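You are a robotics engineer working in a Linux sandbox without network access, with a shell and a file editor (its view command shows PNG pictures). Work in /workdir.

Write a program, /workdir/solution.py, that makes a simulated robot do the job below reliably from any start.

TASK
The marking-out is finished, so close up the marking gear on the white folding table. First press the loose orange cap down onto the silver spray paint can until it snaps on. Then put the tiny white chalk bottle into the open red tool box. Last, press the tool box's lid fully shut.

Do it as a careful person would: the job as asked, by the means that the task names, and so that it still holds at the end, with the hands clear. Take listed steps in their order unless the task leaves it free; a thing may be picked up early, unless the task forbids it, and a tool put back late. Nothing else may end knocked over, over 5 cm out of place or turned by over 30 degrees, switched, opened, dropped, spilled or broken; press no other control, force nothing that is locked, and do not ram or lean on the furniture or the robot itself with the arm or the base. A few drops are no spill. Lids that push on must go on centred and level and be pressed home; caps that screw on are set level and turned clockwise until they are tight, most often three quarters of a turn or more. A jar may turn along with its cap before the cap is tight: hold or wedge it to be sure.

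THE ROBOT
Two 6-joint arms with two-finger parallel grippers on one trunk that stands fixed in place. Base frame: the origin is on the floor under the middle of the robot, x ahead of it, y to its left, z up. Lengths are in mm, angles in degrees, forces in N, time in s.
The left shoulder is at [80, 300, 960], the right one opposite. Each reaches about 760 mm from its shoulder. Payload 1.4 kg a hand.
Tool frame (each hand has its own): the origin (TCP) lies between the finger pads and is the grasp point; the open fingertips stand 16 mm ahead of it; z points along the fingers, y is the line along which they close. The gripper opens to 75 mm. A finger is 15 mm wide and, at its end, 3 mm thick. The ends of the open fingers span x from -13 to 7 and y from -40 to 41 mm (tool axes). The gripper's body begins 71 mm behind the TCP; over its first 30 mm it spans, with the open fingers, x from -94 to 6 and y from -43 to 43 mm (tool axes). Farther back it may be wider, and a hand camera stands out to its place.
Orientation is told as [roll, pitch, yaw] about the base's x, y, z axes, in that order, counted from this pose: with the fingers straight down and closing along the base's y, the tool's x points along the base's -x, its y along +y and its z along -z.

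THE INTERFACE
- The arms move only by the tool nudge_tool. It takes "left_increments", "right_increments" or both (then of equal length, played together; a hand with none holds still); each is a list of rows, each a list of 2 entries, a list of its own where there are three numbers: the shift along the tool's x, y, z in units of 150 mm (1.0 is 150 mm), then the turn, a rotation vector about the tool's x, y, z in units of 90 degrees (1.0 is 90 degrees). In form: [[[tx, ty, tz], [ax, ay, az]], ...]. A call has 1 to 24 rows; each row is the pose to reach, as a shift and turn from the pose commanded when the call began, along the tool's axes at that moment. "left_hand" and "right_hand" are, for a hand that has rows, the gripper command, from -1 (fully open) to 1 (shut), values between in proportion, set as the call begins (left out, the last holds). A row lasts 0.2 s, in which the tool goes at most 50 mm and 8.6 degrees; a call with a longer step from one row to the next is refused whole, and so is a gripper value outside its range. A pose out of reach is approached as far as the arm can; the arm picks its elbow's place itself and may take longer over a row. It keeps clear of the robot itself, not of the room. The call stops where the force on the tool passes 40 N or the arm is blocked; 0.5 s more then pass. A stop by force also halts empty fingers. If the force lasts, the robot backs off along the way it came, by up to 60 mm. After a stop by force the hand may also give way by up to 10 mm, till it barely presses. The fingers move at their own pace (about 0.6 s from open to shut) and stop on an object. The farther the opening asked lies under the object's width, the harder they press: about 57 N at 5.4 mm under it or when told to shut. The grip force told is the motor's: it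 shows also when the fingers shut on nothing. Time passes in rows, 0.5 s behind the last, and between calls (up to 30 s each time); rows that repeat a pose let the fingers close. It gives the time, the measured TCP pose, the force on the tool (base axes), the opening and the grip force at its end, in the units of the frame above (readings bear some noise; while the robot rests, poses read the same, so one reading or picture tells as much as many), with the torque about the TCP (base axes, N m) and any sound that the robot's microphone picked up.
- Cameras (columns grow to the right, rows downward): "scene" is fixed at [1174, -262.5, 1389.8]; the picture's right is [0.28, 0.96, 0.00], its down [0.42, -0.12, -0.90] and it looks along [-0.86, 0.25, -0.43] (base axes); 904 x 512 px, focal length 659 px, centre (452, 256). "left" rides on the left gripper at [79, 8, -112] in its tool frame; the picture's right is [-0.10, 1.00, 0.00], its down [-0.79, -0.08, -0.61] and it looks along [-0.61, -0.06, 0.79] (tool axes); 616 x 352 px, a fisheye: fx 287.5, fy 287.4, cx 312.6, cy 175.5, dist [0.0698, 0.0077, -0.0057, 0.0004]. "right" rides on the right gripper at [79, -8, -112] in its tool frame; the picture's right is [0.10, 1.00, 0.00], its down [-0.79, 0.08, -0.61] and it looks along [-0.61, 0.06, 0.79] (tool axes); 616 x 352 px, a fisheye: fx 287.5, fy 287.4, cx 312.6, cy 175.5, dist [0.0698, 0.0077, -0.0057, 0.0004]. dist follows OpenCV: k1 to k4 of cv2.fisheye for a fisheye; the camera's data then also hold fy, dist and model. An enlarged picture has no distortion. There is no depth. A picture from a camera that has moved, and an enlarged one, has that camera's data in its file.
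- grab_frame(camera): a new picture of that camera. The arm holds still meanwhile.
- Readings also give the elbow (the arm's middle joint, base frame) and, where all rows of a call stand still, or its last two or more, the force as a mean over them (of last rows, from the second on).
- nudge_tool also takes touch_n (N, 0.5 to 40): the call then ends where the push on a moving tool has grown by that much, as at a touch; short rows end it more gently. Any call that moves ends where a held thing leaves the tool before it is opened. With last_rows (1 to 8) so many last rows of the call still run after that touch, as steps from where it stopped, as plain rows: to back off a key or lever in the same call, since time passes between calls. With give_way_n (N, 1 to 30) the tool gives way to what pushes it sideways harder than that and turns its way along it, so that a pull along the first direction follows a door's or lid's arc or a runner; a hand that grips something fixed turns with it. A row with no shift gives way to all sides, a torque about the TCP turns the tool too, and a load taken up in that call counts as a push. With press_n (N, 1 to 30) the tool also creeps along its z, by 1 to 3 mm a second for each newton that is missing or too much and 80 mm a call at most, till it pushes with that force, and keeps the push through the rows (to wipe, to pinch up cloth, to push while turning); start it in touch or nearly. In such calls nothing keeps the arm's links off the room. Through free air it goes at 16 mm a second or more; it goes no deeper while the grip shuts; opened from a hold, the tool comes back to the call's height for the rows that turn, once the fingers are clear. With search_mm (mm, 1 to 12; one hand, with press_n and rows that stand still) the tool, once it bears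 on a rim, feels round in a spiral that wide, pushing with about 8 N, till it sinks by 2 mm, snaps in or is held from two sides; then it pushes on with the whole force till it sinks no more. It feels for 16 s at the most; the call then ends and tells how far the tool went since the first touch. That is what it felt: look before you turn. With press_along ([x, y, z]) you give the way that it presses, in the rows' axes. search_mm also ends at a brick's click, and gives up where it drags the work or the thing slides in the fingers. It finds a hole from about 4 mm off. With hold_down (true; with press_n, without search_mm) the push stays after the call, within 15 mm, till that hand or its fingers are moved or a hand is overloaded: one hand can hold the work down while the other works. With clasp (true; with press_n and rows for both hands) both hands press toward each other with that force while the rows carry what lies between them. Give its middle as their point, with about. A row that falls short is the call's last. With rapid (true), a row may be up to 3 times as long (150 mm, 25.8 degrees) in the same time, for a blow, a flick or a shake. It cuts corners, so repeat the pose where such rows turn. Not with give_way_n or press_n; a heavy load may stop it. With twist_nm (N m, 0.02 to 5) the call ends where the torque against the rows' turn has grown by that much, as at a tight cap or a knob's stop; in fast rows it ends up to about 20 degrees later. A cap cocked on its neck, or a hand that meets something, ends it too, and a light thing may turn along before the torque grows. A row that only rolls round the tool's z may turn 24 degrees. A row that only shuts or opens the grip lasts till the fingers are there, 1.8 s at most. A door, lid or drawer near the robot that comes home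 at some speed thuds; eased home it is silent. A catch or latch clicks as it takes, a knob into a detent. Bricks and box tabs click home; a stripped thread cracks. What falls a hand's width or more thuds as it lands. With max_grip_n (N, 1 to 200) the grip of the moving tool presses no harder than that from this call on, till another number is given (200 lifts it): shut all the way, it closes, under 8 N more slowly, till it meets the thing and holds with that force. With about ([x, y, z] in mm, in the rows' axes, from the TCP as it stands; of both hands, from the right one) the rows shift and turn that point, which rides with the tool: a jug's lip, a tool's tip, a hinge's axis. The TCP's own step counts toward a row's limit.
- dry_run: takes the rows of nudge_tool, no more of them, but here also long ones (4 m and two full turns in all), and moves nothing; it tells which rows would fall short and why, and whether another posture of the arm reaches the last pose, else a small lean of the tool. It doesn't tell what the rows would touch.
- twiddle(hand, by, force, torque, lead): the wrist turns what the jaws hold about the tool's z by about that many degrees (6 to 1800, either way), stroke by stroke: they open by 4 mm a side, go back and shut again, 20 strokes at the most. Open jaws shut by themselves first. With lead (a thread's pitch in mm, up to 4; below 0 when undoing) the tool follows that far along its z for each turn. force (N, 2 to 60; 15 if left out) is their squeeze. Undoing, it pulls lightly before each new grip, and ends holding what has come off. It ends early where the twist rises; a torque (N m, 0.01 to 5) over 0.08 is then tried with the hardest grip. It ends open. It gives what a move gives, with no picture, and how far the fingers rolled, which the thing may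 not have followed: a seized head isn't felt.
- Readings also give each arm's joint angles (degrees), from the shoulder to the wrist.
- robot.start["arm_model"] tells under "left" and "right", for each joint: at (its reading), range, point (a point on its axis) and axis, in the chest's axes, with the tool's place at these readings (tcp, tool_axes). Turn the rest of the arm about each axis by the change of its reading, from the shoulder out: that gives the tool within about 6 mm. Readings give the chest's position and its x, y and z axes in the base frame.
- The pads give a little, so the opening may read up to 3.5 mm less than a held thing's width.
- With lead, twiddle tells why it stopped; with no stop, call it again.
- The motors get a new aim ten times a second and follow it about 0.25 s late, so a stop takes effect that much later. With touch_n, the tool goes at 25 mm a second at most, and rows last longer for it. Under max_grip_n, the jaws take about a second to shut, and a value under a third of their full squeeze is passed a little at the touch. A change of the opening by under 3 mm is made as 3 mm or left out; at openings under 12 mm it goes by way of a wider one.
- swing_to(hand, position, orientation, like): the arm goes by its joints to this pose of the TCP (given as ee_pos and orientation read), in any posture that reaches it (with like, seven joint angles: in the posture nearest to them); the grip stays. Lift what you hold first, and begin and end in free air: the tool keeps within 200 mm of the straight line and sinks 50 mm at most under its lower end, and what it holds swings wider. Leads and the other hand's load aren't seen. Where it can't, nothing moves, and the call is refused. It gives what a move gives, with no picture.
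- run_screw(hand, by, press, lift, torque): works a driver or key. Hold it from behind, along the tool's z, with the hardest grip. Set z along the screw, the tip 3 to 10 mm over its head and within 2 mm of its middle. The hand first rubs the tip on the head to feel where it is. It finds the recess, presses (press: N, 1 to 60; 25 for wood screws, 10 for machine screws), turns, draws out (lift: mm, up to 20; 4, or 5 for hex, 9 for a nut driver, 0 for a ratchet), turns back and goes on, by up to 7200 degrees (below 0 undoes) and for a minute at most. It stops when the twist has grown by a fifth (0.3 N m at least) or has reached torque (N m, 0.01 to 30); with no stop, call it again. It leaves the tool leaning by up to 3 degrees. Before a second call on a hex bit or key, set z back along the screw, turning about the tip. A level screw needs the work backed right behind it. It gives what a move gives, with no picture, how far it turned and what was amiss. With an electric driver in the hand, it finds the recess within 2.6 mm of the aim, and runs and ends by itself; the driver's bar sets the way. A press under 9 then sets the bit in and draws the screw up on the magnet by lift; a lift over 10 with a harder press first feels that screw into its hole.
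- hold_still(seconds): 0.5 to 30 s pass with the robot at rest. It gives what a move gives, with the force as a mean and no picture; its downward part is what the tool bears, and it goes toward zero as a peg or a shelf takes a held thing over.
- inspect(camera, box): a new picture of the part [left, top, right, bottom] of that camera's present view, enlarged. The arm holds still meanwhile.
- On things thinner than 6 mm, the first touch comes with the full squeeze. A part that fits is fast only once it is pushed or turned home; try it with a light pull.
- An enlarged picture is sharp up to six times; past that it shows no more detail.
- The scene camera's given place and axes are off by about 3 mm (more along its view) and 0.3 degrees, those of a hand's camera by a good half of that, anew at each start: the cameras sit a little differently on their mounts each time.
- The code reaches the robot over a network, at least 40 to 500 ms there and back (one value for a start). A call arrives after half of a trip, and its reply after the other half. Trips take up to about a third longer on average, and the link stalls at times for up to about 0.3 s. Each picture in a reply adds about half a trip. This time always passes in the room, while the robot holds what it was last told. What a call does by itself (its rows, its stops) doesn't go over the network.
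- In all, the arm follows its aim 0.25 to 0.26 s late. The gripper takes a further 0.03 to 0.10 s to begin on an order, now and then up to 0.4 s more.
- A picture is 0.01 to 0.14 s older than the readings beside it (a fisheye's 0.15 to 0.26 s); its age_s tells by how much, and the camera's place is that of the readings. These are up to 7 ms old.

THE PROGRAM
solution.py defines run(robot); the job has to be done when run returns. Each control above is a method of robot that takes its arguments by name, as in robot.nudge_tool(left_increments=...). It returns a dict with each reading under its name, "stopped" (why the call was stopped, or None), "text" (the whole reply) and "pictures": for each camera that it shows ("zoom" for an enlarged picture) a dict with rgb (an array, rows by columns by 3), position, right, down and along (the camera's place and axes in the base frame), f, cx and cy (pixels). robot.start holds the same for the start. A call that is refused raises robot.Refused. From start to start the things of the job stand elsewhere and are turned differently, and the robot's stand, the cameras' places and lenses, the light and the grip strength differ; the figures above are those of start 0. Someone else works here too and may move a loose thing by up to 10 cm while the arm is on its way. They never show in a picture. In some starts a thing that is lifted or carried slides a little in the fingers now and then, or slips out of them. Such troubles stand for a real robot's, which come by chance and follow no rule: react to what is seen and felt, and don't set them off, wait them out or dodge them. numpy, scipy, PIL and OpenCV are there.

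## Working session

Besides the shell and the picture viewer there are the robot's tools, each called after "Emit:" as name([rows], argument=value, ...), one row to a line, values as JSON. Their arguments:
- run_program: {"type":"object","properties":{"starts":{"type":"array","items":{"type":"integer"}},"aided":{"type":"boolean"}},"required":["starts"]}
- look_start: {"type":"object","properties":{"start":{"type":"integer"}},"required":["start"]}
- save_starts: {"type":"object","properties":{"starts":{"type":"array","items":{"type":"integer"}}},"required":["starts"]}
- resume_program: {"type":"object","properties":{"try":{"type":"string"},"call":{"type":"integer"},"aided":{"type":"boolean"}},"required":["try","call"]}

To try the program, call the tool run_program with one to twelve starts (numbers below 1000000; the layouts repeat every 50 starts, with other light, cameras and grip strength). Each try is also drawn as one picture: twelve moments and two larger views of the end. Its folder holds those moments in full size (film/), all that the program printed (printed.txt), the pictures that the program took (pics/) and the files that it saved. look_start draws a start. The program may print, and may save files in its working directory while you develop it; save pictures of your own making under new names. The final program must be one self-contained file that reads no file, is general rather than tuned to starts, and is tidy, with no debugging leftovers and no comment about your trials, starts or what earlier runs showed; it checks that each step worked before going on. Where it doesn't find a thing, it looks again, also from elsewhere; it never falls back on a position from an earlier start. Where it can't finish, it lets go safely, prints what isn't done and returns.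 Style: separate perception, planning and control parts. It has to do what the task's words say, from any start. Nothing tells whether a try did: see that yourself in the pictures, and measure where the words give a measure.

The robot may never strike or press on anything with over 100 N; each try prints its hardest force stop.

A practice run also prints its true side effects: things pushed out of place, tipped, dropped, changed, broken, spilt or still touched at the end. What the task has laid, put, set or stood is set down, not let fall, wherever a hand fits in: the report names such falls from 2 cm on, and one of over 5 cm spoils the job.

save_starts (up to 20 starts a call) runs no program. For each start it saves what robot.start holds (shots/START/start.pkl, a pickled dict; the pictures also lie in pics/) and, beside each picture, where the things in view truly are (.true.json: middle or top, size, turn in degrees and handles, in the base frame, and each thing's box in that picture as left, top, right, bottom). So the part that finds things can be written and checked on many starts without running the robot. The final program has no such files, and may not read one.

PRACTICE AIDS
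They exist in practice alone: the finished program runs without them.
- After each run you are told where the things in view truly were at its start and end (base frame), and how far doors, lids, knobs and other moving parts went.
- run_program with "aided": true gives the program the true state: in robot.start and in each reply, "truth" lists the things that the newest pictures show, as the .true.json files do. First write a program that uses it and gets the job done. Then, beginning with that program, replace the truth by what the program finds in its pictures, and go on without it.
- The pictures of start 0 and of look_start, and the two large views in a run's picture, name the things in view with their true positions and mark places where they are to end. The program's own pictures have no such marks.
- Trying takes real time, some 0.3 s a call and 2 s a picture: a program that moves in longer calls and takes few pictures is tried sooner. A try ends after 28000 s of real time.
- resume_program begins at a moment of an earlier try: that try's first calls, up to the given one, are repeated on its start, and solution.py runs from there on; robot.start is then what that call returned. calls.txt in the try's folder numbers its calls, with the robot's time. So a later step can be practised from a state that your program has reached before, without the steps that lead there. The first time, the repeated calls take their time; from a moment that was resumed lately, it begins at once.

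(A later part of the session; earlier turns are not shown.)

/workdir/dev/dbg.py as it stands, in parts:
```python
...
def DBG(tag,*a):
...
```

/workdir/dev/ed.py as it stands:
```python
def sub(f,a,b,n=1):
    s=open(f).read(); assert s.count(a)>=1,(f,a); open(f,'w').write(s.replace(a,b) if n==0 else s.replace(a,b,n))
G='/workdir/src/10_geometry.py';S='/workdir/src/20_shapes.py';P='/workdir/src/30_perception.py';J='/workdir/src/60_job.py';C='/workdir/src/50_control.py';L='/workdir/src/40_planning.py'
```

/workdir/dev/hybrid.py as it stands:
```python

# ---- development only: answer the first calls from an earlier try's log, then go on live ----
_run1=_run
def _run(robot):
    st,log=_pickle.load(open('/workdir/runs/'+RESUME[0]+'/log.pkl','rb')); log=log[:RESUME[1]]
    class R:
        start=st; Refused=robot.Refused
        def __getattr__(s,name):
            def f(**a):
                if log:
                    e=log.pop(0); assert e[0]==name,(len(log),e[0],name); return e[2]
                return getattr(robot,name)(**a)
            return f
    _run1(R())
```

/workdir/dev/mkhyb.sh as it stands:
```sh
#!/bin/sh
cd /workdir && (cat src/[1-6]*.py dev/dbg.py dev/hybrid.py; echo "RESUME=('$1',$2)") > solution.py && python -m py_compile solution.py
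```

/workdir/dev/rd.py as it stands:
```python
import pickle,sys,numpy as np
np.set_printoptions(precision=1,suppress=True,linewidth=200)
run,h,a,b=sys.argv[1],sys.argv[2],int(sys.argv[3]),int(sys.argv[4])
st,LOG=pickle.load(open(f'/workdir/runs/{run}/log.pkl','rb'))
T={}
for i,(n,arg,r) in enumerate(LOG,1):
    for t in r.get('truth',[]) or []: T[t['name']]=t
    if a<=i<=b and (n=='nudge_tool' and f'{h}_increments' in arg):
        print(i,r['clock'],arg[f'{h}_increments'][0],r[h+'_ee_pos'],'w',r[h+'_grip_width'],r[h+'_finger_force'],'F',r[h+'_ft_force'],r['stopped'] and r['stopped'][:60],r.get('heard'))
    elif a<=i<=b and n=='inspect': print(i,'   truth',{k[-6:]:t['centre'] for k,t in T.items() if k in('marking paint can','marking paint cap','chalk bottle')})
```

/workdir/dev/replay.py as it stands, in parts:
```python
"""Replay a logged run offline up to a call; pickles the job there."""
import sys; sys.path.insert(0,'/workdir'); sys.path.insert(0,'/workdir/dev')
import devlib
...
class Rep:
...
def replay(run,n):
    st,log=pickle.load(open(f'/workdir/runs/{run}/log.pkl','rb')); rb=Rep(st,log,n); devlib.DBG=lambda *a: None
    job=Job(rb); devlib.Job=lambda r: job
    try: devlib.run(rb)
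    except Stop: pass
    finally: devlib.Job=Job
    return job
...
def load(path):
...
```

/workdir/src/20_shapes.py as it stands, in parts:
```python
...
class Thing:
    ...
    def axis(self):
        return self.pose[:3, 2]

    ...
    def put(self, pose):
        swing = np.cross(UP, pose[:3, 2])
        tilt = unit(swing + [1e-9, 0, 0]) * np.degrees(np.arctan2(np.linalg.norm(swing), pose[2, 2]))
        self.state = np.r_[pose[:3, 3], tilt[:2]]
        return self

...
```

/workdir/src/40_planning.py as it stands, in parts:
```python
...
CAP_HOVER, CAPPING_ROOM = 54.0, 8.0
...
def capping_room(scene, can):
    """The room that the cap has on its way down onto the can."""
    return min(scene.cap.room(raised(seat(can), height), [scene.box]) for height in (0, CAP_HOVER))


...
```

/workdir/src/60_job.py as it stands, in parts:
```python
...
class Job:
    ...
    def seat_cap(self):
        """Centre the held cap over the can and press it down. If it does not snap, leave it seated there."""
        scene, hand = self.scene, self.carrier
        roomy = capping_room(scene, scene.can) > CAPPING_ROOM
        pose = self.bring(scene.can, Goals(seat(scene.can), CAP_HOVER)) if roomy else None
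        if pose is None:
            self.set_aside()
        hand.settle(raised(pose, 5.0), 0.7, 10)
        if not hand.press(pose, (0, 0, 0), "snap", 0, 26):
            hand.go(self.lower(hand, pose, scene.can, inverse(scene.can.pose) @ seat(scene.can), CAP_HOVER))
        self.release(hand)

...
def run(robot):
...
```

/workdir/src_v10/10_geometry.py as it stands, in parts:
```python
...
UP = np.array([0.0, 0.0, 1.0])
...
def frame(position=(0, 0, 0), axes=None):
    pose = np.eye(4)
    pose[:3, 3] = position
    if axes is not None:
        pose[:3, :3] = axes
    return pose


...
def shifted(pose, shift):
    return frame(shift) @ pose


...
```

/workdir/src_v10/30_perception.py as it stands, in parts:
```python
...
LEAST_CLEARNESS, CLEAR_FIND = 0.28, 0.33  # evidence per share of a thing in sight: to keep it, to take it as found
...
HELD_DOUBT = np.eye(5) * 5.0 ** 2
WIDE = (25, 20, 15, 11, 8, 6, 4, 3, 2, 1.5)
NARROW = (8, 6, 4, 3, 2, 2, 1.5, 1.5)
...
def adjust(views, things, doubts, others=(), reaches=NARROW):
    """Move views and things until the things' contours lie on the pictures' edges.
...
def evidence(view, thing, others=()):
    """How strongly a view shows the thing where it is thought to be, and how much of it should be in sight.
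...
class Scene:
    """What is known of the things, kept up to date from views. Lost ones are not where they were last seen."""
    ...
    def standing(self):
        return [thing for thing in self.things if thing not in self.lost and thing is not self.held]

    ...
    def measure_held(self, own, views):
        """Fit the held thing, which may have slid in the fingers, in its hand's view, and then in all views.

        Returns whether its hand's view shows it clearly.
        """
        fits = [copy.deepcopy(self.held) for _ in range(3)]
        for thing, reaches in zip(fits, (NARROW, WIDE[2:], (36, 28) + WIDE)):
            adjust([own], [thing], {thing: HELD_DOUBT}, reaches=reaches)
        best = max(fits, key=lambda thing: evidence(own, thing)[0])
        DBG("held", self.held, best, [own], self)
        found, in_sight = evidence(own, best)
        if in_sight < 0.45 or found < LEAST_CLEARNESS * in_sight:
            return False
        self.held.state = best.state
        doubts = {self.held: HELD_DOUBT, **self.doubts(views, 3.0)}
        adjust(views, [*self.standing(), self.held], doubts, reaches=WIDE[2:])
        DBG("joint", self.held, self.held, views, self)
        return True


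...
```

```bash
cd /workdir; sed -n 1,378p src/30_perception.py
```

```text
# =============================================================================================
# Perception
# =============================================================================================

COLOUR_WEIGHT = 0.25
LEAST_CLEARNESS, CLEAR_FIND = 0.28, 0.33  # evidence per share of a thing in sight: to keep it, to take it as found
BOX_ZONE = np.array([380.0, -300]), np.array([800.0, 260])
HELD_DOUBT = np.eye(5) * 5.0 ** 2
WIDE = (25, 20, 15, 11, 8, 6, 4, 3, 2, 1.5)
NARROW = (8, 6, 4, 3, 2, 2, 1.5, 1.5)


class Calibration:
    """A running estimate of the errors that put a camera elsewhere than stated; they drift between views."""

    def __init__(self, doubts, drifts):
        self.errors = np.zeros(len(doubts))
        self.doubt = self.first_doubt = variances(doubts)
        self.drift = variances(drifts)

    def learn(self, view):
        self.errors, self.doubt = view.state.copy(), view.doubt_left + self.drift

    def loosen(self, times):
        self.doubt = self.doubt + times * self.drift


def variances(deviations):
    return np.diag(np.square(deviations, dtype=float))


class View:
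    """A picture with its camera. Its state is the errors of its calibration, as far as this picture shows them.

    motion is what the known errors do to the camera's stated pose; modes tell how a change in each error
    shifts it further, and turns it about the pivot. Screens are the solids of the hand that carries the
    camera, and balls stand for the arms.
    """

    def __init__(self, picture, calibration, motion, pivot, modes, screens=(), balls=np.zeros((0, 4))):
        self.image = cv2.GaussianBlur(picture["rgb"].astype(np.float32), (0, 0), 0.7)
        self.size = np.array(self.image.shape[1::-1])
        self.focal = np.array([picture["f"], picture.get("fy", picture["f"])])
        self.centre = np.array([picture["cx"], picture["cy"]]) - 0.5
        self.fisheye = picture["dist"] if picture.get("model") == "fisheye" else None
        axes = Rotation.from_matrix(np.array([picture[k] for k in ("right", "down", "along")]).T).as_matrix()
        self.assumed = motion @ frame(picture["position"], axes)
        self.calibration, self.pivot, self.modes = calibration, pivot, modes
        self.own_screens, self.balls = screens, balls
        self.expected, self.state = calibration.errors, calibration.errors.copy()
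        self.doubt = self.doubt_left = calibration.doubt
        self.fields = {}

    def correction(self, state=None):
        twist = self.modes @ ((self.state if state is None else state) - self.expected)
        return frame(twist[:3]) @ turned_about(self.pivot, twist[3:])

    @property
    def surprise(self):
        """The squared number of standard deviations by which the state is off what was expected."""
        return (self.state - self.expected) @ np.linalg.solve(self.doubt, self.state - self.expected)

    @property
    def pose(self):
        return self.correction() @ self.assumed

    @property
    def eye(self):
        return self.pose[:3, 3]

    def pixels(self, points):
        local = carry(inverse(self.pose), points)
        if self.fisheye is None:
            return local[..., :2] / np.maximum(local[..., 2:], 1e-3) * self.focal + self.centre
        angle = np.minimum(np.arctan2(np.linalg.norm(local[..., :2], axis=-1), local[..., 2]), 1.5)
        bent = angle * np.polyval([*self.fisheye[::-1], 1], angle ** 2)
        return unit(local[..., :2]) * bent[..., None] * self.focal + self.centre

    def rays(self, pixels):
        flat = (np.asarray(pixels, float) - self.centre) / self.focal
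        if self.fisheye is None:
            return unit(np.c_[flat, np.ones(len(flat))]) @ self.pose[:3, :3].T
        angle = bent = np.linalg.norm(flat, axis=1)
        for _ in range(8):
            angle = bent / np.polyval([*self.fisheye[::-1], 1], angle ** 2)
        return np.c_[unit(flat) * np.sin(angle)[:, None], np.cos(angle)] @ self.pose[:3, :3].T

    def holds(self, pixels, border=3):
        inside = ((pixels >= border) & (pixels < self.size - 1 - border)).all(axis=-1)
        if self.fisheye is not None:
            inside &= np.linalg.norm((pixels - self.centre) / self.focal, axis=-1) < 1.1
        return inside

    def hidden(self, points, screens=(), slack=3.0):
        """Which points are behind the robot's own parts or behind the given placed solids."""
        eye = self.eye
        sight, centres = points - eye, self.balls[:, :3] - eye
        along = np.clip(unit(sight) @ centres.T, 0, None)
        covered = ((centres ** 2).sum(axis=1) - along ** 2 < (self.balls[:, 3] + slack) ** 2) & (
            along < np.linalg.norm(sight, axis=1, keepdims=True))
        return covered.any(axis=1) | behind(eye, points, self.hand_screens() + list(screens), slack)

    def hand_screens(self):
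        return [(self.correction() @ pose, solid) for pose, solid in self.own_screens]

    def clear(self):
        """The mask of pixels that show the room and not the robot's own hand."""
        coarse = np.stack(np.meshgrid(*(np.arange(1.5, side, 4) for side in self.size)), axis=-1)
        pixels = coarse.reshape(-1, 2)
        clear = self.holds(pixels) & ~behind(self.eye, self.eye + 500 * self.rays(pixels), self.hand_screens(), 3)
        return cv2.resize(clear.reshape(coarse.shape[:2]).astype(np.float32), tuple(self.size.tolist()))

    def field(self, tint, blur):
        """Where a tint falls off, as vectors; for ANY, how edges run, as vectors of twice their angle."""
        key = (*tint, blur)
        if key not in self.fields:
            right, down = (cv2.Sobel(self.image, cv2.CV_32F, *order) / 4 for order in ((1, 0), (0, 1)))
            if np.any(tint):
                field = -np.dstack([right @ tint, down @ tint])
                field /= np.linalg.norm(field, axis=2, keepdims=True) + 10
            else:
                field = np.dstack([(right ** 2 - down ** 2).mean(axis=2), 2 * (right * down).mean(axis=2)])
                field /= (right ** 2 + down ** 2).mean(axis=2, keepdims=True) + 25
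            self.fields[key] = cv2.GaussianBlur((field * self.clear[..., None]).astype(np.float32), (0, 0), blur)
        return self.fields[key]

    def shade(self, test):
        """The mask of pixels that pass a colour test."""
        if test not in self.fields:
            self.fields[test] = test(*self.image.transpose(2, 0, 1)) * self.clear
        return self.fields[test]


def behind(eye, points, screens, slack):
    hidden = np.zeros(len(points), bool)
    for pose, solid in screens:
        back = inverse(pose)
        hidden |= solid.hides(carry(back, eye), carry(back, points), slack)
    return hidden


def sample(image, pixels, border=cv2.BORDER_REPLICATE):
    return cv2.remap(image, np.ascontiguousarray(pixels, np.float32), None, cv2.INTER_LINEAR, borderMode=border)


class Contour:
    """The edges of a thing that a view should show: points, outward normals and tints."""

    def __init__(self, view, thing, others=(), spacing=3.0, clip=True):
        links, eye = thing.links(), view.eye
        step = max(spacing * np.linalg.norm(thing.foot + 60 * UP - eye) / view.focal[0], 0.8)
        pieces = []
        for link, shape, tint in thing.marks:
            points, normals = shape.outline(carry(inverse(links[link]), eye), step)
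            pieces.append(np.c_[carry(links[link], points), normals @ links[link][:3, :3].T,
                                np.tile(np.r_[tint, link], (len(points), 1))])
        rows = np.vstack(pieces)
        rows = rows[~behind(eye, rows[:, :3], thing.screens(), -0.4)]
        self.whole = len(rows)
        if clip:
            rows = rows[view.holds(view.pixels(rows[:, :3]))]
            screens = [screen for other in others if other is not thing for screen in other.obstacles()]
            rows = rows[~view.hidden(rows[:, :3], screens)]
        self.points, self.normals, self.tints, self.link = rows[:, :3], rows[:, 3:6], rows[:, 6:9], rows[:, 9]
        self.pixels = view.pixels(self.points)
        sight = unit(self.points - eye)
        along = unit(view.pixels(self.points + 0.1 * np.cross(self.normals, sight)) - self.pixels)
        outward = view.pixels(self.points + 0.1 * self.normals) - self.pixels
        across = along[:, ::-1] * [1, -1]
        gain = (across * outward).sum(axis=1) / 0.1
        self.across, self.gain = across * np.sign(gain)[:, None], np.abs(gain)

    def __len__(self):
        return len(self.points)

    def match(self, view, reach):
        """For each point the offset in pixels to the likeliest edge within reach, and that edge's strength."""
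        steps = np.arange(-np.ceil(reach) - 2, np.ceil(reach) + 2.1, 0.5)
        line = self.pixels[:, None] + steps[:, None] * self.across[:, None]
        side = (self.across[:, ::-1] * [1.2, -1.2])[:, None]
        colours = sum(sample(view.image, line + k * side) for k in (-1, 0, 1)) / 3
        fall = colours[:, :-2] - colours[:, 2:]
        tinted = self.tints.any(axis=1)[:, None]
        strength = np.where(tinted, np.einsum("nsc,nc->ns", fall, self.tints), np.sqrt((fall ** 2).mean(axis=2)))
        before, here, after = strength[:, :-2], strength[:, 1:-1], strength[:, 2:]
        peak = (here >= before) & (here > after) & (here > 1.5)
        offsets = steps[2:-2] + 0.25 * (after - before) / np.maximum(2 * here - before - after, 1e-6) * peak
        merit = peak * here / (np.abs(here) + 12) * np.exp(-0.5 * (offsets / (0.7 * reach)) ** 2)
        best = np.arange(len(self)), merit.argmax(axis=1)
        return offsets[best], np.where(peak[best], here[best], 0.0)

    def likeness(self, view, pixels, blur):
        """How well the picture's edges agree with this contour at each of many sets of pixels."""
        total = np.zeros(len(pixels))
        for tint in np.unique(self.tints, axis=0):
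            mine = (self.tints == tint).all(axis=1)
            right, down = self.across[mine].T
            wanted = np.c_[right, down] if tint.any() else np.c_[right ** 2 - down ** 2, 2 * right * down]
            seen = sample(view.field(tint, blur), pixels[:, mine], cv2.BORDER_CONSTANT)
            total += seen.reshape(len(pixels), -1) @ wanted.ravel()
        return total / max(len(self), 1)


def point_rates(body, links_of, contour, free):
    """How fast each contour point moves across its edge, in pixels per unit of each free part of the state."""
    rates = np.zeros((len(contour), len(free)))
    backs = [inverse(link) for link in links_of(body.state)]
    for column, index in enumerate(free):
        for number, link in enumerate(links_of(body.state + 0.01 * (np.arange(len(body.state)) == index))):
            mine = (contour.link == number) | (len(backs) == 1)
            moved = carry(link @ backs[number], contour.points[mine]) - contour.points[mine]
            rates[mine, column] = (moved * contour.normals[mine]).sum(axis=1) * contour.gain[mine] / 0.01
    return rates


def adjust(views, things, doubts, others=(), reaches=NARROW):
    """Move views and things until the things' contours lie on the pictures' edges.

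    doubts maps each view or thing that may move to the covariance of its expected state.
    """
    free = {body: np.flatnonzero(np.diag(doubt)) for body, doubt in doubts.items()}
    ends = np.cumsum([len(indices) for indices in free.values()])
    columns = {body: slice(end - len(free[body]), end) for body, end in zip(free, ends)}
    normal = prior = np.linalg.inv(linalg.block_diag(*(doubts[body][np.ix_(free[body], free[body])] for body in free)))
    first = np.concatenate([body.expected[free[body]] for body in free])
    for reach in reaches:
        rates, offsets, trust = [], [], []
        for view, thing in itertools.product(views, things):
            contour = Contour(view, thing, [*things, *others])
            if len(contour) < 6:
                continue
            offset, strength = contour.match(view, reach)
            rate = np.zeros((len(contour), ends[-1]))
            if thing in free:
                rate[:, columns[thing]] = point_rates(thing, thing.links, contour, free[thing])
            if view in free:
                rate[:, columns[view]] = -point_rates(view, lambda s: [view.correction(s)], contour, free[view])
            rates.append(rate)
            offsets.append(offset)
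            trust.append(strength / (strength + 6) / max(1.0, len(contour) / 150))
        if not rates:
            break
        rates, offsets, trust = np.vstack(rates), np.concatenate(offsets), np.concatenate(trust)
        drift = np.concatenate([body.state[free[body]] for body in free]) - first
        step, scale = np.zeros(ends[-1]), reach
        for _ in range(4):
            weight = trust / (1 + ((offsets - rates @ step) / scale) ** 2) ** 2 / (0.7 + 0.3 * reach) ** 2
            normal = rates.T @ (weight[:, None] * rates) + prior
            step = np.linalg.solve(normal, rates.T @ (weight * offsets) - prior @ drift)
            scale = max(0.7 * scale, 0.8)
        for body in free:
            body.state[free[body]] += step[columns[body]]
    for view in free.keys() & views:
        view.doubt_left = np.linalg.inv(normal)[columns[view], columns[view]]


def colouring(view, thing, shifts=np.zeros((1, 3))):
    """The share of a thing's patches that have their colour, for each shift of the thing."""
    links = thing.links()
    seen = [sample(view.shade(test), view.pixels(carry(links[link], points) + shifts[:, None]), cv2.BORDER_CONSTANT)
            for link, points, test in thing.patches]
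    return np.hstack(seen).mean(axis=1) if seen else np.zeros(len(shifts))


def evidence(view, thing, others=()):
    """How strongly a view shows the thing where it is thought to be, and how much of it should be in sight.

    The first is about 0 where nothing like the thing is, and grows in proportion to the second.
    """
    contour = Contour(view, thing, others)
    if len(contour) < 6:
        return 0.0, 0.0
    in_sight = len(contour) / contour.whole
    edges = contour.likeness(view, contour.pixels[None], 0.8)[0] * in_sight
    return float(edges + COLOUR_WEIGHT * min(colouring(view, thing)[0], in_sight)), in_sight


def agreement(view, things, others=()):
    """The evidence for all the things per share of them in sight; 0 where next to nothing of them is."""
    found, in_sight = np.sum([(0, 0), *(evidence(view, thing, [*things, *others]) for thing in things)], axis=0)
    return found / max(in_sight, 0.3)


def hollowness(view, cap, end, others):
    """Positive if the end of the cap at that height lies in its own shade, as the open one does; 0 if out of sight."""
    face = carry(cap.pose, np.vstack([circle(radius, end, radius) for radius in (8, 16, 24)]))
    wall = carry(cap.pose, circle(CAP_RADIUS, abs(end - 12), 24))
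    facing = unit(view.eye - face.mean(axis=0)) @ unit(face.mean(axis=0) - cap.middle)
    wall = wall[(unit(wall - wall.mean(axis=0)) * unit(view.eye - wall)).sum(axis=1) > 0.25]
    screens = [screen for other in others if other is not cap for screen in other.obstacles()]
    face, wall = (view.pixels(points[~view.hidden(points, screens)]) for points in (face, wall))
    face, wall = face[view.holds(face)], wall[view.holds(wall)]
    if facing < 0.2 or len(face) < 25 or len(wall) < 3:
        return 0.0
    face, wall = (sample(view.image, pixels[None])[0].sum(axis=1) for pixels in (face, wall))
    least_if_flat = 0.57 + 0.2 * abs(cap.axis[2])
    return facing * np.clip(least_if_flat - np.percentile(face, 25) / np.percentile(wall, 80), -0.2, 0.2)


def support(views, things, others=()):
    """How well views bear out the things, less what they had to be bent for it."""
    return sum(sum(evidence(view, thing, [*things, *others])[0] for thing in things) - 0.004 * view.surprise
               for view in views)


def register(view, things, others=(), tries=4):
    """Align a view with things in known places. If they fit badly, try all errors that the wrist may have."""
    def refined(state, doubt, reaches):
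        view.state, view.doubt = state, doubt
        adjust([view], things, {view: doubt}, others, reaches)
        return support([view], things, others), view.state, doubt

    fits = [refined(view.state.copy(), view.doubt, WIDE)]
    if view.own_screens and agreement(view, things, others) < 0.45:
        view.state = view.expected
        changes = lattice(*[(-9, 9, 15)] * 3) @ np.eye(len(view.state))[3:6]
        shifts, turns = np.split(changes @ view.modes.T, 2, axis=1)
        merits = np.zeros(len(changes))
        for thing in things:
            contour = Contour(view, thing, [*things, *others], spacing=8.0)
            if len(contour) >= 6:
                points = (contour.points - view.pivot - shifts[:, None]) @ rotation(turns) + view.pivot
                merits += contour.likeness(view, view.pixels(points), 3.0) * len(contour) / contour.whole
        peaks = np.flatnonzero(merits == ndimage.maximum_filter(merits.reshape(15, 15, 15), 3).ravel())
        for peak in peaks[np.argsort(-merits[peaks])][:tries]:
            merit, *fit = refined(view.expected + changes[peak], view.calibration.first_doubt, WIDE[3:])
            fits.append((merit - 0.15, *fit))
    _, view.state, view.doubt = max(fits, key=lambda fit: fit[0])


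def square_grid(low, high, step):
    counts = np.ceil((np.asarray(high) - low) / step).astype(int)
    spans = [a + (np.arange(n) + 0.5) * (b - a) / n for a, b, n in zip(low, high, counts)]
    return np.array(list(itertools.product(*spans))), (np.asarray(high) - low) / counts


def sweep(view, thing, low, high, blur):
    """Slide a thing over a part of the table. Returns rows of (merit, state), the best of each cell."""
    thing, rows = copy.deepcopy(thing), []
    distance = max(view.eye[2] - TABLE_Z, np.linalg.norm(np.clip(view.eye[:2], low, high) - view.eye[:2]))
    centres, cell = square_grid(low, high, 0.22 * distance)
    for thing.state[:2] in centres:
        pixel = np.linalg.norm(thing.foot - view.eye) / view.focal[0]
        contour = Contour(view, thing, spacing=max(3.0, thing.height / pixel / 25), clip=False)
        if len(contour) < 6 or not view.holds(contour.pixels).any():
            continue
        shifts = np.pad(square_grid(-cell / 2, cell / 2, 1.5 * blur * pixel)[0], ((0, 0), (0, 1)))
        merit = contour.likeness(view, view.pixels(contour.points + shifts[:, None]), blur)
        merit += COLOUR_WEIGHT * colouring(view, thing, shifts)
        rows.append(np.r_[merit.max(), thing.state[:2] + shifts[merit.argmax(), :2], thing.state[2:]])
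    return rows


def find(guesses, sources, views, zone, known, blur=1.5, tries=5, reaches=NARROW):
    """Search a zone of the table in the source views for a thing in any of the guessed attitudes.

    Returns the candidate that all views bear out best, and leaves them aligned with it and the known things.
    """
    candidates = []
    for view in sources:
        rows = [row for guess in guesses for row in sweep(view, guess, *zone, blur)]
        candidates += [row[1:] for row in sorted(rows, key=lambda row: -row[0])[:tries]]
    before = [view.state for view in views]
    most, best, after = -np.inf, None, before
    for candidate in candidates:
        thing = copy.copy(guesses[0])
        thing.state = candidate
        for view, state in zip(views, before):
            view.state = state.copy()
        doubts = {thing: variances(thing.freedom), **{view: view.doubt for view in views}}
        adjust(views, [thing, *known], doubts, reaches=reaches)
        merit = support(views, [thing, *known])
        if merit > most and (isinstance(thing, ToolBox) or thing.perched or thing.room(thing.pose, known) > -6):
            most, best, after = merit, thing, [view.state for view in views]
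    for view, state in zip(views, after):
        view.state = state
    return best
```

```bash
cd /workdir; cat > dev/canheld.py <<'E'
import sys; sys.path.insert(0,'/workdir'); sys.path.insert(0,'/workdir/dev')
from replay import *
def dump(run,orig=None):
    st,log=pickle.load(open(f'/workdir/runs/{run}/log.pkl','rb'))
    if orig: st=pickle.load(open(f'/workdir/runs/{orig}/log.pkl','rb'))[0]
    rb=Rep(st,log,len(log)); devlib.DBG=lambda *a: None; devlib.print=lambda *a: None
    old=Scene.measure_held; out=[]
    def mh(s,own,views):
        if isinstance(s.held,Can):
            T={}
            for _,_,r in log[:rb.i]:
                for t in r.get('truth',[]) or []: T[t['name']]=t
            for v in views: v.fields={}
            out.append(pickle.dumps((rb.i,s,views.index(own),views,T)))
        return old(s,own,views)
    Scene.measure_held=mh
    try: devlib.run(rb)
    except Stop: pass
    finally: Scene.measure_held=old
    pickle.dump(out,open(f'/tmp/can_{run}.pkl','wb')); print(run,len(out),rb.i,len(log),flush=True)
dump(*sys.argv[1:])
E
cd dev; (OMP_NUM_THREADS=1 python canheld.py 050_start302 047_start302 > /tmp/c1.txt 2>&1 &); OMP_NUM_THREADS=1 python canheld.py 048_start359; OMP_NUM_THREADS=1 python canheld.py 048_start302; cat /tmp/c1.txt
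```

```text
048_start359 4 219 219
048_start302 8 257 257
050_start302 25 401 401
```

```bash
cd /workdir/dev; cat > canheld2.py <<'E'
import sys; sys.path.insert(0,'/workdir'); sys.path.insert(0,'/workdir/dev')
import devlib,time
from devlib import *
devlib.DBG=lambda *a: None
def err(t,T): return (t.foot+102.5*t.axis-T['marking paint can']['centre'])
for run in sys.argv[1:]:
    for b in pickle.load(open(f'/tmp/can_{run}.pkl','rb')):
        i,sc,k,views,T=pickle.loads(b); own=views[k]; before=err(sc.held,T)
        ev0=[evidence(v,sc.held,sc.standing()) for v in views]
        t=time.process_time(); ok=sc.measure_held(own,views); t=time.process_time()-t
        ev=[evidence(v,sc.held,sc.standing()) for v in views]
        print(run[:3],i,before,'->',ok,err(sc.held,T),f'ax {sc.held.axis[2]:.2f}',' '.join(f"{e/max(s,.01):.2f}({s:.1f})" for e,s in ev0),'|',' '.join(f"{e/max(s,.01):.2f}({s:.1f})" for e,s in ev),f'{t:.1f}s')
E
OMP_NUM_THREADS=1 python canheld2.py 048_start359 048_start302 050_start302 | sed 's/  */ /g'
```

```text
048 28 [ 2.1 -3. -2.5] -> False [ 2.1 -3. -2.5] ax 1.00 0.34(0.5) 0.48(0.4) 0.46(0.6) | 0.34(0.5) 0.48(0.4) 0.46(0.6) 0.2s
048 33 [ 3.2 -3.3 -3. ] -> False [ 3.2 -3.3 -3. ] ax 1.00 0.37(0.5) 0.63(0.4) 0.48(0.7) | 0.37(0.5) 0.63(0.4) 0.48(0.7) 0.2s
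048 38 [ 3.2 -3.8 -3.1] -> False [ 3.2 -3.8 -3.1] ax 1.00 0.32(0.4) 0.61(0.4) 0.45(0.6) | 0.32(0.4) 0.61(0.4) 0.45(0.6) 0.2s
048 42 [ 3.8 -3.6 -3. ] -> False [ 3.8 -3.6 -3. ] ax 1.00 0.28(0.5) 0.58(0.4) 0.47(0.6) | 0.28(0.5) 0.58(0.4) 0.47(0.6) 0.2s
048 34 [ 2.6 -3.1 -0.2] -> False [ 2.6 -3.1 -0.2] ax 1.00 0.65(0.8) 0.33(0.9) 0.30(0.3) | 0.65(0.8) 0.33(0.9) 0.30(0.3) 0.2s
048 39 [-0.5 -0.2 -0.8] -> False [-0.5 -0.2 -0.8] ax 1.00 0.48(0.7) 0.19(0.9) 0.29(0.3) | 0.48(0.7) 0.19(0.9) 0.29(0.3) 0.2s
048 45 [ 0.3 -0.4 -0.2] -> False [ 0.3 -0.4 -0.2] ax 1.00 0.54(0.8) 0.30(0.9) 0.30(0.3) | 0.54(0.8) 0.30(0.9) 0.30(0.3) 0.2s
048 53 [ 0.1 -0. -0.7] -> False [ 0.1 -0. -0.7] ax 1.00 0.53(0.8) 0.22(0.9) 0.27(0.3) | 0.53(0.8) 0.22(0.9) 0.27(0.3) 0.2s
048 229 [ 0.6 -5.1 -1.6] -> False [ 0.6 -5.1 -1.6] ax 1.00 0.69(0.1) 0.52(0.8) 0.65(0.2) | 0.69(0.1) 0.52(0.8) 0.65(0.2) 0.1s
048 234 [ 0.6 -6.3 -1.3] -> False [ 0.6 -6.3 -1.3] ax 1.00 0.69(0.2) 0.48(0.9) 0.68(0.2) | 0.69(0.2) 0.48(0.9) 0.68(0.2) 0.1s
048 242 [-2.2 -4.9 -1.5] -> False [-2.2 -4.9 -1.5] ax 1.00 0.58(0.3) 0.45(0.9) 0.82(0.2) | 0.58(0.3) 0.45(0.9) 0.82(0.2) 0.1s
048 248 [-0.2 -4.6 -1.6] -> False [-0.2 -4.6 -1.6] ax 1.00 0.66(0.3) 0.56(0.9) 0.73(0.2) | 0.66(0.3) 0.56(0.9) 0.73(0.2) 0.1s
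050 55 [ 4.7 -4.1 -2.4] -> True [ 2.9 -1.7 -2.6] ax 1.00 0.00(0.0) 0.41(0.4) 0.33(0.6) | 0.00(0.0) 0.61(0.5) 0.51(0.6) 0.6s
050 60 [ 4.8 -5.2 -4.1] -> True [ 3.3 -3.6 -3.1] ax 1.00 0.50(0.0) 0.62(0.5) 0.27(0.7) | 0.00(0.0) 0.69(0.5) 0.44(0.6) 0.6s
050 68 [ 4.2 -5.9 -5.1] -> True [ 4.1 -3.5 -4.4] ax 1.00 0.67(0.1) 0.69(0.5) 0.34(0.6) | 0.70(0.1) 0.69(0.5) 0.44(0.6) 0.6s
050 75 [ 4.6 -4.9 -3.8] -> True [ 4.2 -3.2 -3.9] ax 1.00 0.67(0.1) 0.61(0.5) 0.39(0.6) | 0.70(0.1) 0.69(0.5) 0.46(0.6) 0.6s
050 264 [15.6 14.3 41.4] -> False [15.6 14.3 41.4] ax 1.00 0.21(0.2) 0.06(0.8) 0.42(0.2) | 0.21(0.2) 0.06(0.8) 0.42(0.2) 0.1s
050 269 [11.4 11.3 40.5] -> False [11.4 11.3 40.5] ax 1.00 0.26(0.4) 0.06(0.9) 0.48(0.2) | 0.26(0.4) 0.06(0.9) 0.48(0.2) 0.1s
050 275 [11.5 13.8 40.6] -> False [11.5 13.8 40.6] ax 1.00 0.23(0.5) 0.02(0.9) 0.50(0.2) | 0.23(0.5) 0.02(0.9) 0.50(0.2) 0.2s
050 282 [45.6 5.6 2.5] -> False [45.6 5.6 2.5] ax 0.54 0.08(0.3) 0.00(0.3) 0.40(0.2) | 0.08(0.3) 0.00(0.3) 0.40(0.2) 0.2s
050 289 [12.2 15. 40.5] -> False [12.2 15. 40.5] ax 1.00 0.08(0.5) 0.03(0.9) 0.51(0.2) | 0.08(0.5) 0.03(0.9) 0.51(0.2) 0.1s
050 295 [10.8 15. 40.5] -> False [10.8 15. 40.5] ax 1.00 0.11(0.5) 0.01(0.9) 0.52(0.2) | 0.11(0.5) 0.01(0.9) 0.52(0.2) 0.1s
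050 303 [50.8 -8.5 -3.4] -> False [50.8 -8.5 -3.4] ax 0.53 0.25(0.3) 0.11(0.5) 0.36(0.2) | 0.25(0.3) 0.11(0.5) 0.36(0.2) 0.2s
050 309 [13.3 12.3 39.6] -> False [13.3 12.3 39.6] ax 1.00 0.19(0.5) 0.06(0.9) 0.48(0.2) | 0.19(0.5) 0.06(0.9) 0.48(0.2) 0.2s
050 315 [13.2 12. 40. ] -> False [13.2 12. 40. ] ax 0.99 0.26(0.5) 0.05(0.9) 0.43(0.2) | 0.26(0.5) 0.05(0.9) 0.43(0.2) 0.1s
050 322 [ 45.1 -14.7 -3. ] -> False [ 45.1 -14.7 -3. ] ax 0.52 0.25(0.2) 0.05(0.2) 0.33(0.2) | 0.25(0.2) 0.05(0.2) 0.33(0.2) 0.2s
050 329 [ 8.8 13.8 36.3] -> False [ 8.8 13.8 36.3] ax 1.00 0.11(0.5) 0.16(0.9) 0.48(0.2) | 0.11(0.5) 0.16(0.9) 0.48(0.2) 0.1s
050 335 [ 7.8 12.8 36.7] -> False [ 7.8 12.8 36.7] ax 1.00 0.22(0.5) 0.10(0.9) 0.52(0.2) | 0.22(0.5) 0.10(0.9) 0.52(0.2) 0.1s
050 342 [ 53.1 -11.2 -6.5] -> False [ 53.1 -11.2 -6.5] ax 0.53 0.16(0.3) 0.11(0.6) 0.40(0.2) | 0.16(0.3) 0.11(0.6) 0.40(0.2) 0.2s
050 348 [14.5 9.9 37.5] -> False [14.5 9.9 37.5] ax 1.00 0.16(0.5) 0.07(0.9) 0.36(0.2) | 0.16(0.5) 0.07(0.9) 0.36(0.2) 0.1s
050 354 [14.2 9.8 38.9] -> False [14.2 9.8 38.9] ax 1.00 0.32(0.5) 0.07(0.9) 0.45(0.2) | 0.32(0.5) 0.07(0.9) 0.45(0.2) 0.2s
050 361 [48.5 4.9 -4. ] -> False [48.5 4.9 -4. ] ax 0.53 0.11(0.3) 0.01(0.4) 0.39(0.2) | 0.11(0.3) 0.01(0.4) 0.39(0.2) 0.2s
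050 368 [ 8. 15.5 39.3] -> False [ 8. 15.5 39.3] ax 1.00 0.06(0.5) 0.14(0.9) 0.48(0.2) | 0.06(0.5) 0.14(0.9) 0.48(0.2) 0.1s
050 374 [ 7.1 15.5 38.5] -> False [ 7.1 15.5 38.5] ax 1.00 0.22(0.5) 0.13(0.9) 0.47(0.2) | 0.22(0.5) 0.13(0.9) 0.47(0.2) 0.1s
050 379 [14.4 14.2 38. ] -> False [14.4 14.2 38. ] ax 1.00 0.31(0.2) 0.10(0.8) 0.46(0.2) | 0.31(0.2) 0.10(0.8) 0.46(0.2) 0.1s
050 387 [13.9 13. 39.2] -> False [13.9 13. 39.2] ax 1.00 0.36(0.2) 0.11(0.8) 0.46(0.2) | 0.36(0.2) 0.11(0.8) 0.46(0.2) 0.1s
050 395 [ 8.4 18.1 37. ] -> False [ 8.4 18.1 37. ] ax 1.00 0.27(0.3) 0.10(0.9) 0.38(0.2) | 0.27(0.3) 0.10(0.9) 0.38(0.2) 0.1s
```

```bash
cd /workdir; python - <<'E'
import sys; sys.path.insert(0,'dev')
from ed import *
sub(P,'''        Returns whether its hand's view shows it clearly.
        """
        fits = [copy.deepcopy(self.held) for _ in range(3)]
        for thing, reaches in zip(fits, (NARROW, WIDE[2:], (36, 28) + WIDE)):
            adjust([own], [thing], {thing: HELD_DOUBT}, reaches=reaches)
        best = max(fits, key=lambda thing: evidence(own, thing)[0])
        DBG("held", self.held, best, [own], self)
        found, in_sight = evidence(own, best)
        if in_sight < 0.45 or found < LEAST_CLEARNESS * in_sight:
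            return False
''','''        The can is too tall for that view alone, and heavy enough to sink far. Returns whether it shows clearly.
        """
        sources, screens, sinks = (views, self.standing(), (0, 20, 40, 60)) if self.held is self.can else ([own], [], [0])
        fits = []
        for sink, reaches in itertools.product(sinks, (NARROW, WIDE[2:], (36, 28) + WIDE)):
            thing = copy.copy(self.held).put(shifted(self.held.pose, -sink * UP))
            adjust(sources, [thing], {thing: HELD_DOUBT}, screens, reaches)
            fits.append((*np.sum([evidence(view, thing, screens) for view in sources], axis=0), thing))
        found, in_sight, best = max(fits, key=lambda fit: fit[0])
        DBG("held", self.held, best, [own], self)
        if in_sight < 0.45 or found < LEAST_CLEARNESS * in_sight:
            return False
''')
E
cd dev; OMP_NUM_THREADS=1 python canheld2.py 048_start359 048_start302 050_start302 | sed 's/  */ /g'
```

```text
048 28 [ 2.1 -3. -2.5] -> True [ 1.9 -2.8 -0.9] ax 1.00 0.34(0.5) 0.48(0.4) 0.46(0.6) | 0.50(0.5) 0.54(0.4) 0.49(0.6) 2.4s
048 33 [ 3.2 -3.3 -3. ] -> True [ 1.9 -4.1 -1.9] ax 1.00 0.37(0.5) 0.63(0.4) 0.48(0.7) | 0.63(0.5) 0.67(0.4) 0.48(0.7) 3.2s
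048 38 [ 3.2 -3.8 -3.1] -> True [ 2.4 -4.1 -1.5] ax 1.00 0.32(0.4) 0.61(0.4) 0.45(0.6) | 0.62(0.4) 0.65(0.4) 0.48(0.6) 2.7s
048 42 [ 3.8 -3.6 -3. ] -> True [ 2.4 -4. -1.7] ax 1.00 0.28(0.5) 0.58(0.4) 0.47(0.6) | 0.60(0.4) 0.61(0.4) 0.50(0.6) 3.3s
048 34 [ 2.6 -3.1 -0.2] -> True [ 1.5 -1.7 -1.8] ax 1.00 0.65(0.8) 0.33(0.9) 0.30(0.3) | 0.68(0.8) 0.37(0.9) 0.60(0.3) 2.3s
048 39 [-0.5 -0.2 -0.8] -> True [ 2.1 1.2 -1. ] ax 1.00 0.48(0.7) 0.19(0.9) 0.29(0.3) | 0.72(0.8) 0.44(0.9) 0.62(0.3) 2.7s
048 45 [ 0.3 -0.4 -0.2] -> True [ 1.8 0.8 -0.9] ax 1.00 0.54(0.8) 0.30(0.9) 0.30(0.3) | 0.71(0.8) 0.44(0.9) 0.61(0.3) 2.4s
048 53 [ 0.1 -0. -0.7] -> True [ 3.1 1.2 -1.9] ax 1.00 0.53(0.8) 0.22(0.9) 0.27(0.3) | 0.73(0.8) 0.43(0.9) 0.60(0.3) 2.3s
048 229 [ 0.6 -5.1 -1.6] -> True [ 2.3 -1.4 0.4] ax 1.00 0.69(0.1) 0.52(0.8) 0.65(0.2) | 1.08(0.2) 0.71(0.8) 0.75(0.3) 1.7s
048 234 [ 0.6 -6.3 -1.3] -> True [ 3.3 -1.6 0.3] ax 1.00 0.69(0.2) 0.48(0.9) 0.68(0.2) | 0.95(0.3) 0.78(0.9) 0.81(0.3) 1.7s
048 242 [-2.2 -4.9 -1.5] -> True [ 1.1 -0.8 1.8] ax 1.00 0.58(0.3) 0.45(0.9) 0.82(0.2) | 0.88(0.4) 0.73(0.9) 0.95(0.2) 1.7s
048 248 [-0.2 -4.6 -1.6] -> True [ 1.1 -0.7 1.5] ax 1.00 0.66(0.3) 0.56(0.9) 0.73(0.2) | 0.87(0.4) 0.74(0.9) 0.94(0.2) 1.7s
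050 55 [ 4.7 -4.1 -2.4] -> True [ 2.7 -1.6 -2.5] ax 1.00 0.00(0.0) 0.41(0.4) 0.33(0.6) | 0.00(0.0) 0.61(0.5) 0.52(0.6) 2.2s
050 60 [ 4.8 -5.2 -4.1] -> True [ 3.5 -3.4 -3.2] ax 1.00 0.50(0.0) 0.62(0.5) 0.27(0.7) | 0.00(0.0) 0.68(0.5) 0.45(0.6) 2.2s
050 68 [ 4.2 -5.9 -5.1] -> True [ 4.1 -3.5 -4.4] ax 1.00 0.67(0.1) 0.69(0.5) 0.34(0.6) | 0.69(0.1) 0.69(0.5) 0.44(0.6) 2.3s
050 75 [ 4.6 -4.9 -3.8] -> True [ 4.2 -3.2 -4. ] ax 1.00 0.67(0.1) 0.61(0.5) 0.39(0.6) | 0.69(0.1) 0.69(0.5) 0.46(0.6) 2.2s
050 264 [15.6 14.3 41.4] -> True [ 5.2 -3.8 -0.2] ax 1.00 0.21(0.2) 0.06(0.8) 0.42(0.2) | 1.05(0.1) 0.83(0.7) 0.93(0.3) 1.7s
050 269 [11.4 11.3 40.5] -> True [ 4.5 -2.8 0.5] ax 1.00 0.26(0.4) 0.06(0.9) 0.48(0.2) | 1.02(0.1) 0.76(0.9) 0.88(0.3) 1.7s
050 275 [11.5 13.8 40.6] -> True [ 4.6 -1.8 0.3] ax 1.00 0.23(0.5) 0.02(0.9) 0.50(0.2) | 1.00(0.2) 0.75(0.9) 0.85(0.3) 1.8s
050 282 [45.6 5.6 2.5] -> True [ 54.4 4.8 -76.4] ax 0.47 0.08(0.3) 0.00(0.3) 0.40(0.2) | 0.28(0.3) 0.13(0.8) 0.61(0.5) 1.8s
050 289 [12.2 15. 40.5] -> True [ 1.8 -0.8 8.3] ax 1.00 0.08(0.5) 0.03(0.9) 0.51(0.2) | 0.88(0.2) 0.69(0.9) 0.65(0.3) 1.8s
050 295 [10.8 15. 40.5] -> True [ 1.1 -0.5 7.7] ax 1.00 0.11(0.5) 0.01(0.9) 0.52(0.2) | 0.64(0.2) 0.69(0.9) 0.64(0.3) 1.8s
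050 303 [50.8 -8.5 -3.4] -> False [50.8 -8.5 -3.4] ax 0.53 0.25(0.3) 0.11(0.5) 0.36(0.2) | 0.25(0.3) 0.11(0.5) 0.36(0.2) 1.8s
050 309 [13.3 12.3 39.6] -> True [ 4.6 -1.3 0.7] ax 1.00 0.19(0.5) 0.06(0.9) 0.48(0.2) | 0.99(0.2) 0.79(0.9) 0.90(0.3) 1.9s
050 315 [13.2 12. 40. ] -> True [ 2.7 -2.4 0. ] ax 1.00 0.26(0.5) 0.05(0.9) 0.43(0.2) | 0.72(0.2) 0.78(0.9) 0.85(0.3) 1.9s
050 322 [ 45.1 -14.7 -3. ] -> True [ 52.5 -14.8 -75.9] ax 0.48 0.25(0.2) 0.05(0.2) 0.33(0.2) | 0.16(0.3) 0.04(0.5) 0.59(0.5) 2.5s
050 329 [ 8.8 13.8 36.3] -> True [0.8 0.8 7.1] ax 1.00 0.11(0.5) 0.16(0.9) 0.48(0.2) | 0.40(0.3) 0.77(0.9) 0.62(0.3) 1.7s
050 335 [ 7.8 12.8 36.7] -> True [-0.5 2.9 8.6] ax 1.00 0.22(0.5) 0.10(0.9) 0.52(0.2) | 0.55(0.5) 0.74(0.9) 0.61(0.3) 1.7s
050 342 [ 53.1 -11.2 -6.5] -> False [ 53.1 -11.2 -6.5] ax 0.53 0.16(0.3) 0.11(0.6) 0.40(0.2) | 0.16(0.3) 0.11(0.6) 0.40(0.2) 1.7s
050 348 [14.5 9.9 37.5] -> True [ 1.3 -2.2 6. ] ax 1.00 0.16(0.5) 0.07(0.9) 0.36(0.2) | 0.61(0.1) 0.70(0.9) 0.61(0.3) 1.8s
050 354 [14.2 9.8 38.9] -> True [ 1. -1.6 6.2] ax 1.00 0.32(0.5) 0.07(0.9) 0.45(0.2) | 0.59(0.1) 0.70(0.9) 0.58(0.3) 1.7s
050 361 [48.5 4.9 -4. ] -> True [ 51.5 3.2 -71.7] ax 0.54 0.11(0.3) 0.01(0.4) 0.39(0.2) | 0.28(0.4) 0.12(0.9) 0.66(0.5) 1.9s
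050 368 [ 8. 15.5 39.3] -> True [ 3.7 -4.4 -0.1] ax 1.00 0.06(0.5) 0.14(0.9) 0.48(0.2) | 0.68(0.2) 0.79(0.9) 0.89(0.3) 1.7s
050 374 [ 7.1 15.5 38.5] -> True [ 2.8 -4.7 -0.7] ax 1.00 0.22(0.5) 0.13(0.9) 0.47(0.2) | 0.59(0.3) 0.79(0.9) 0.87(0.3) 1.8s
050 379 [14.4 14.2 38. ] -> True [ 5.7 -0.5 -0.7] ax 1.00 0.31(0.2) 0.10(0.8) 0.46(0.2) | 0.96(0.1) 0.75(0.8) 0.84(0.3) 1.8s
050 387 [13.9 13. 39.2] -> True [ 3.4 -1. 0.3] ax 1.00 0.36(0.2) 0.11(0.8) 0.46(0.2) | 0.93(0.1) 0.80(0.7) 0.85(0.3) 1.6s
050 395 [ 8.4 18.1 37. ] -> True [ 3.5 -1.6 1. ] ax 1.00 0.27(0.3) 0.10(0.9) 0.38(0.2) | 0.91(0.1) 0.76(0.8) 0.85(0.3) 1.6s
```

```bash
cd /workdir; python - <<'E'
import sys; sys.path.insert(0,'dev')
from ed import *
sub(P,'''        sources, screens, sinks = (views, self.standing(), (0, 20, 40, 60)) if self.held is self.can else ([own], [], [0])
        fits = []
        for sink, reaches in itertools.product(sinks, (NARROW, WIDE[2:], (36, 28) + WIDE)):
            thing = copy.copy(self.held).put(shifted(self.held.pose, -sink * UP))
''','''        tall, fits = self.held is self.can, []
        sources, screens = (views, self.standing()) if tall else ([own], [])
        for sink, reaches in itertools.product((0, 20, 40, 60) if tall else [0], (NARROW, WIDE[2:], (36, 28) + WIDE)):
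            thing = copy.copy(self.held).put(self.held.pose @ frame(-sink * UP))
''')
sub(J,"roomy = capping_room(scene, scene.can) > CAPPING_ROOM\n","roomy = capping_room(scene, scene.can) > CAPPING_ROOM - 3  # a new measurement may differ that much\n")
E
cd dev; OMP_NUM_THREADS=1 python canheld2.py 050_start302 | sed 's/  */ /g' | cut -c1-75 | awk 'NR>4' | paste - - ; cd ..; python - <<'E'
import pickle,numpy as np
for run in('050_start302','048_start302','048_start359','047_start209'):
    st,LOG=pickle.load(open(f'/workdir/runs/{run}/log.pkl','rb')); last=None; print(run)
    for i,(n,a,r) in enumerate(LOG,1):
        for t in r.get('truth',[]) or []:
            if t['name']=='tool box' and (last is None or np.linalg.norm(np.array(t['centre'])-last)>1.5): last=np.array(t['centre']); print('  ',i,t['centre'],t['yaw'])
E
python dev/rd.py 050_start302 right 208 220
```

```text
050 264 [15.6 14.3 41.4] -> True [ 5.1 -3.8 -0.2] ax 1.00 0.21(0.2) 0.06(0.	050 269 [11.4 11.3 40.5] -> True [ 4.5 -2.8 0.5] ax 1.00 0.26(0.4) 0.06(0.9
050 275 [11.5 13.8 40.6] -> True [5.2 0.5 0.5] ax 1.00 0.23(0.5) 0.02(0.9) 	050 282 [45.6 5.6 2.5] -> True [ 4. -5.4 -2. ] ax 0.50 0.08(0.3) 0.00(0.3) 
050 289 [12.2 15. 40.5] -> True [ 1.7 -0.6 8.4] ax 1.00 0.08(0.5) 0.03(0.9)	050 295 [10.8 15. 40.5] -> True [ 2.5 -2.3 0.1] ax 1.00 0.11(0.5) 0.01(0.9)
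050 303 [50.8 -8.5 -3.4] -> True [ 1.9 -7.4 -40.6] ax 0.40 0.25(0.3) 0.11(0	050 309 [13.3 12.3 39.6] -> True [ 5.4 -0.3 0.4] ax 1.00 0.19(0.5) 0.06(0.9
050 315 [13.2 12. 40. ] -> True [ 5.4 0.2 -0.1] ax 1.00 0.26(0.5) 0.05(0.9)	050 322 [ 45.1 -14.7 -3. ] -> True [ 3.9 -5.5 -9. ] ax 0.48 0.25(0.2) 0.05(
050 329 [ 8.8 13.8 36.3] -> True [ 4. -3.1 -0.7] ax 1.00 0.11(0.5) 0.16(0.9	050 335 [ 7.8 12.8 36.7] -> True [ 2.9 -3.1 -0.8] ax 1.00 0.22(0.5) 0.10(0.
050 342 [ 53.1 -11.2 -6.5] -> True [ 3.2 -6.1 -31.7] ax 0.44 0.16(0.3) 0.11	050 348 [14.5 9.9 37.5] -> True [ 1.3 -2.2 6.2] ax 1.00 0.16(0.5) 0.07(0.9)
050 354 [14.2 9.8 38.9] -> True [ 5.6 0.4 -0.1] ax 1.00 0.32(0.5) 0.07(0.9)	050 361 [48.5 4.9 -4. ] -> True [ 4.4 -5. 0.4] ax 0.48 0.11(0.3) 0.01(0.4) 
050 368 [ 8. 15.5 39.3] -> True [ 3.9 -4.2 -0.1] ax 1.00 0.06(0.5) 0.14(0.9	050 374 [ 7.1 15.5 38.5] -> True [-0.2 2.2 8.5] ax 1.00 0.22(0.5) 0.13(0.9)
050 379 [14.4 14.2 38. ] -> True [ 4. -0.2 0.7] ax 1.00 0.31(0.2) 0.10(0.8)	050 387 [13.9 13. 39.2] -> True [ 3.6 -0.6 0.2] ax 1.00 0.36(0.2) 0.11(0.8)
050 395 [ 8.4 18.1 37. ] -> True [ 3.6 -1.6 0.8] ax 1.00 0.27(0.3) 0.10(0.9	
050_start302
   1 [568.0, -98.0, 801.0] 91.0
   211 [572.0, -98.0, 801.0] 91.0
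   212 [587.0, -95.0, 801.0] 93.0
   216 [620.0, -87.0, 801.0] 95.0
   217 [603.0, -90.0, 801.0] 92.0
048_start302
   1 [568.0, -98.0, 801.0] 91.0
   178 [570.0, -98.0, 801.0] 91.0
   179 [581.0, -97.0, 801.0] 93.0
   183 [589.0, -95.0, 801.0] 93.0
   184 [584.0, -96.0, 801.0] 92.0
048_start359
   1 [666.0, -36.0, 801.0] 83.0
   174 [684.0, -33.0, 801.0] 83.0
   178 [694.0, -31.0, 801.0] 85.0
   179 [683.0, -35.0, 801.0] 83.0
047_start209
   1 [666.0, -36.0, 801.0] 83.0
   207 [668.0, -35.0, 801.0] 83.0
   211 [671.0, -35.0, 801.0] 83.0
   212 [682.0, -32.0, 801.0] 84.0
208 398.0 6 [359.5, -146.9, 939.2] w 44.9 0.0 F [-6.7, -2.4, 0.4] None None
209 398.8 1 [363.9, -146.7, 943.2] w 44.8 0.2 F [-6.8, -3.7, -0.3] None None
210 399.7 1 [365.0, -146.1, 944.7] w 44.8 0.1 F [-3.8, 3.5, -1.1] None None
211 402.6 1 [366.7, -146.0, 949.4] w 20.7 10.4 F [-3.6, -0.4, 0.2] None None
212 405.2 10 [399.2, -149.1, 966.9] w 20.2 7.5 F [-7.1, -6.1, -1.8] None None
213    truth {'nt can': [309.0, 132.0, 842.0], 'bottle': [576.0, -3.0, 761.0], 'nt cap': [309.0, 132.0, 933.0]}
216 412.0 24 [556.0, -138.1, 984.4] w 22.5 9.3 F [-7.0, -4.3, -2.6] None None
217 414.5 7 [588.2, -134.2, 951.9] w 22.3 6.2 F [-1.6, -1.9, -2.2] None None
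218 415.5 1 [584.5, -136.0, 950.2] w 45.4 0.2 F [0.5, -0.3, 0.8] None click
219 417.5 7 [563.6, -137.0, 972.7] w 45.4 0.1 F [0.8, 0.0, -1.1] None None
220 418.6 2 [565.5, -134.1, 1001.6] w 45.4 0.1 F [10.7, 4.3, 3.1] None None
```

```bash
cd /workdir; wc -l runs/050_start302/calls.txt; head -3 runs/050_start302/calls.txt; grep -n " 472.3 " runs/050_start302/calls.txt; python - <<'E'
import pickle
p='/workdir/runs/050_start302/log.pkl'
st,log=pickle.load(open(p,'rb')); st0=pickle.load(open('/workdir/runs/047_start302/log.pkl','rb'))[0]
pickle.dump((st0,log),open(p,'wb'))
E
dev/mkhyb.sh 050_start302 261
```

```text
401 runs/050_start302/calls.txt
1 11.6 s nudge_tool
2 14.7 s nudge_tool
3 15.5 s nudge_tool
261:261 472.3 s nudge_tool
```

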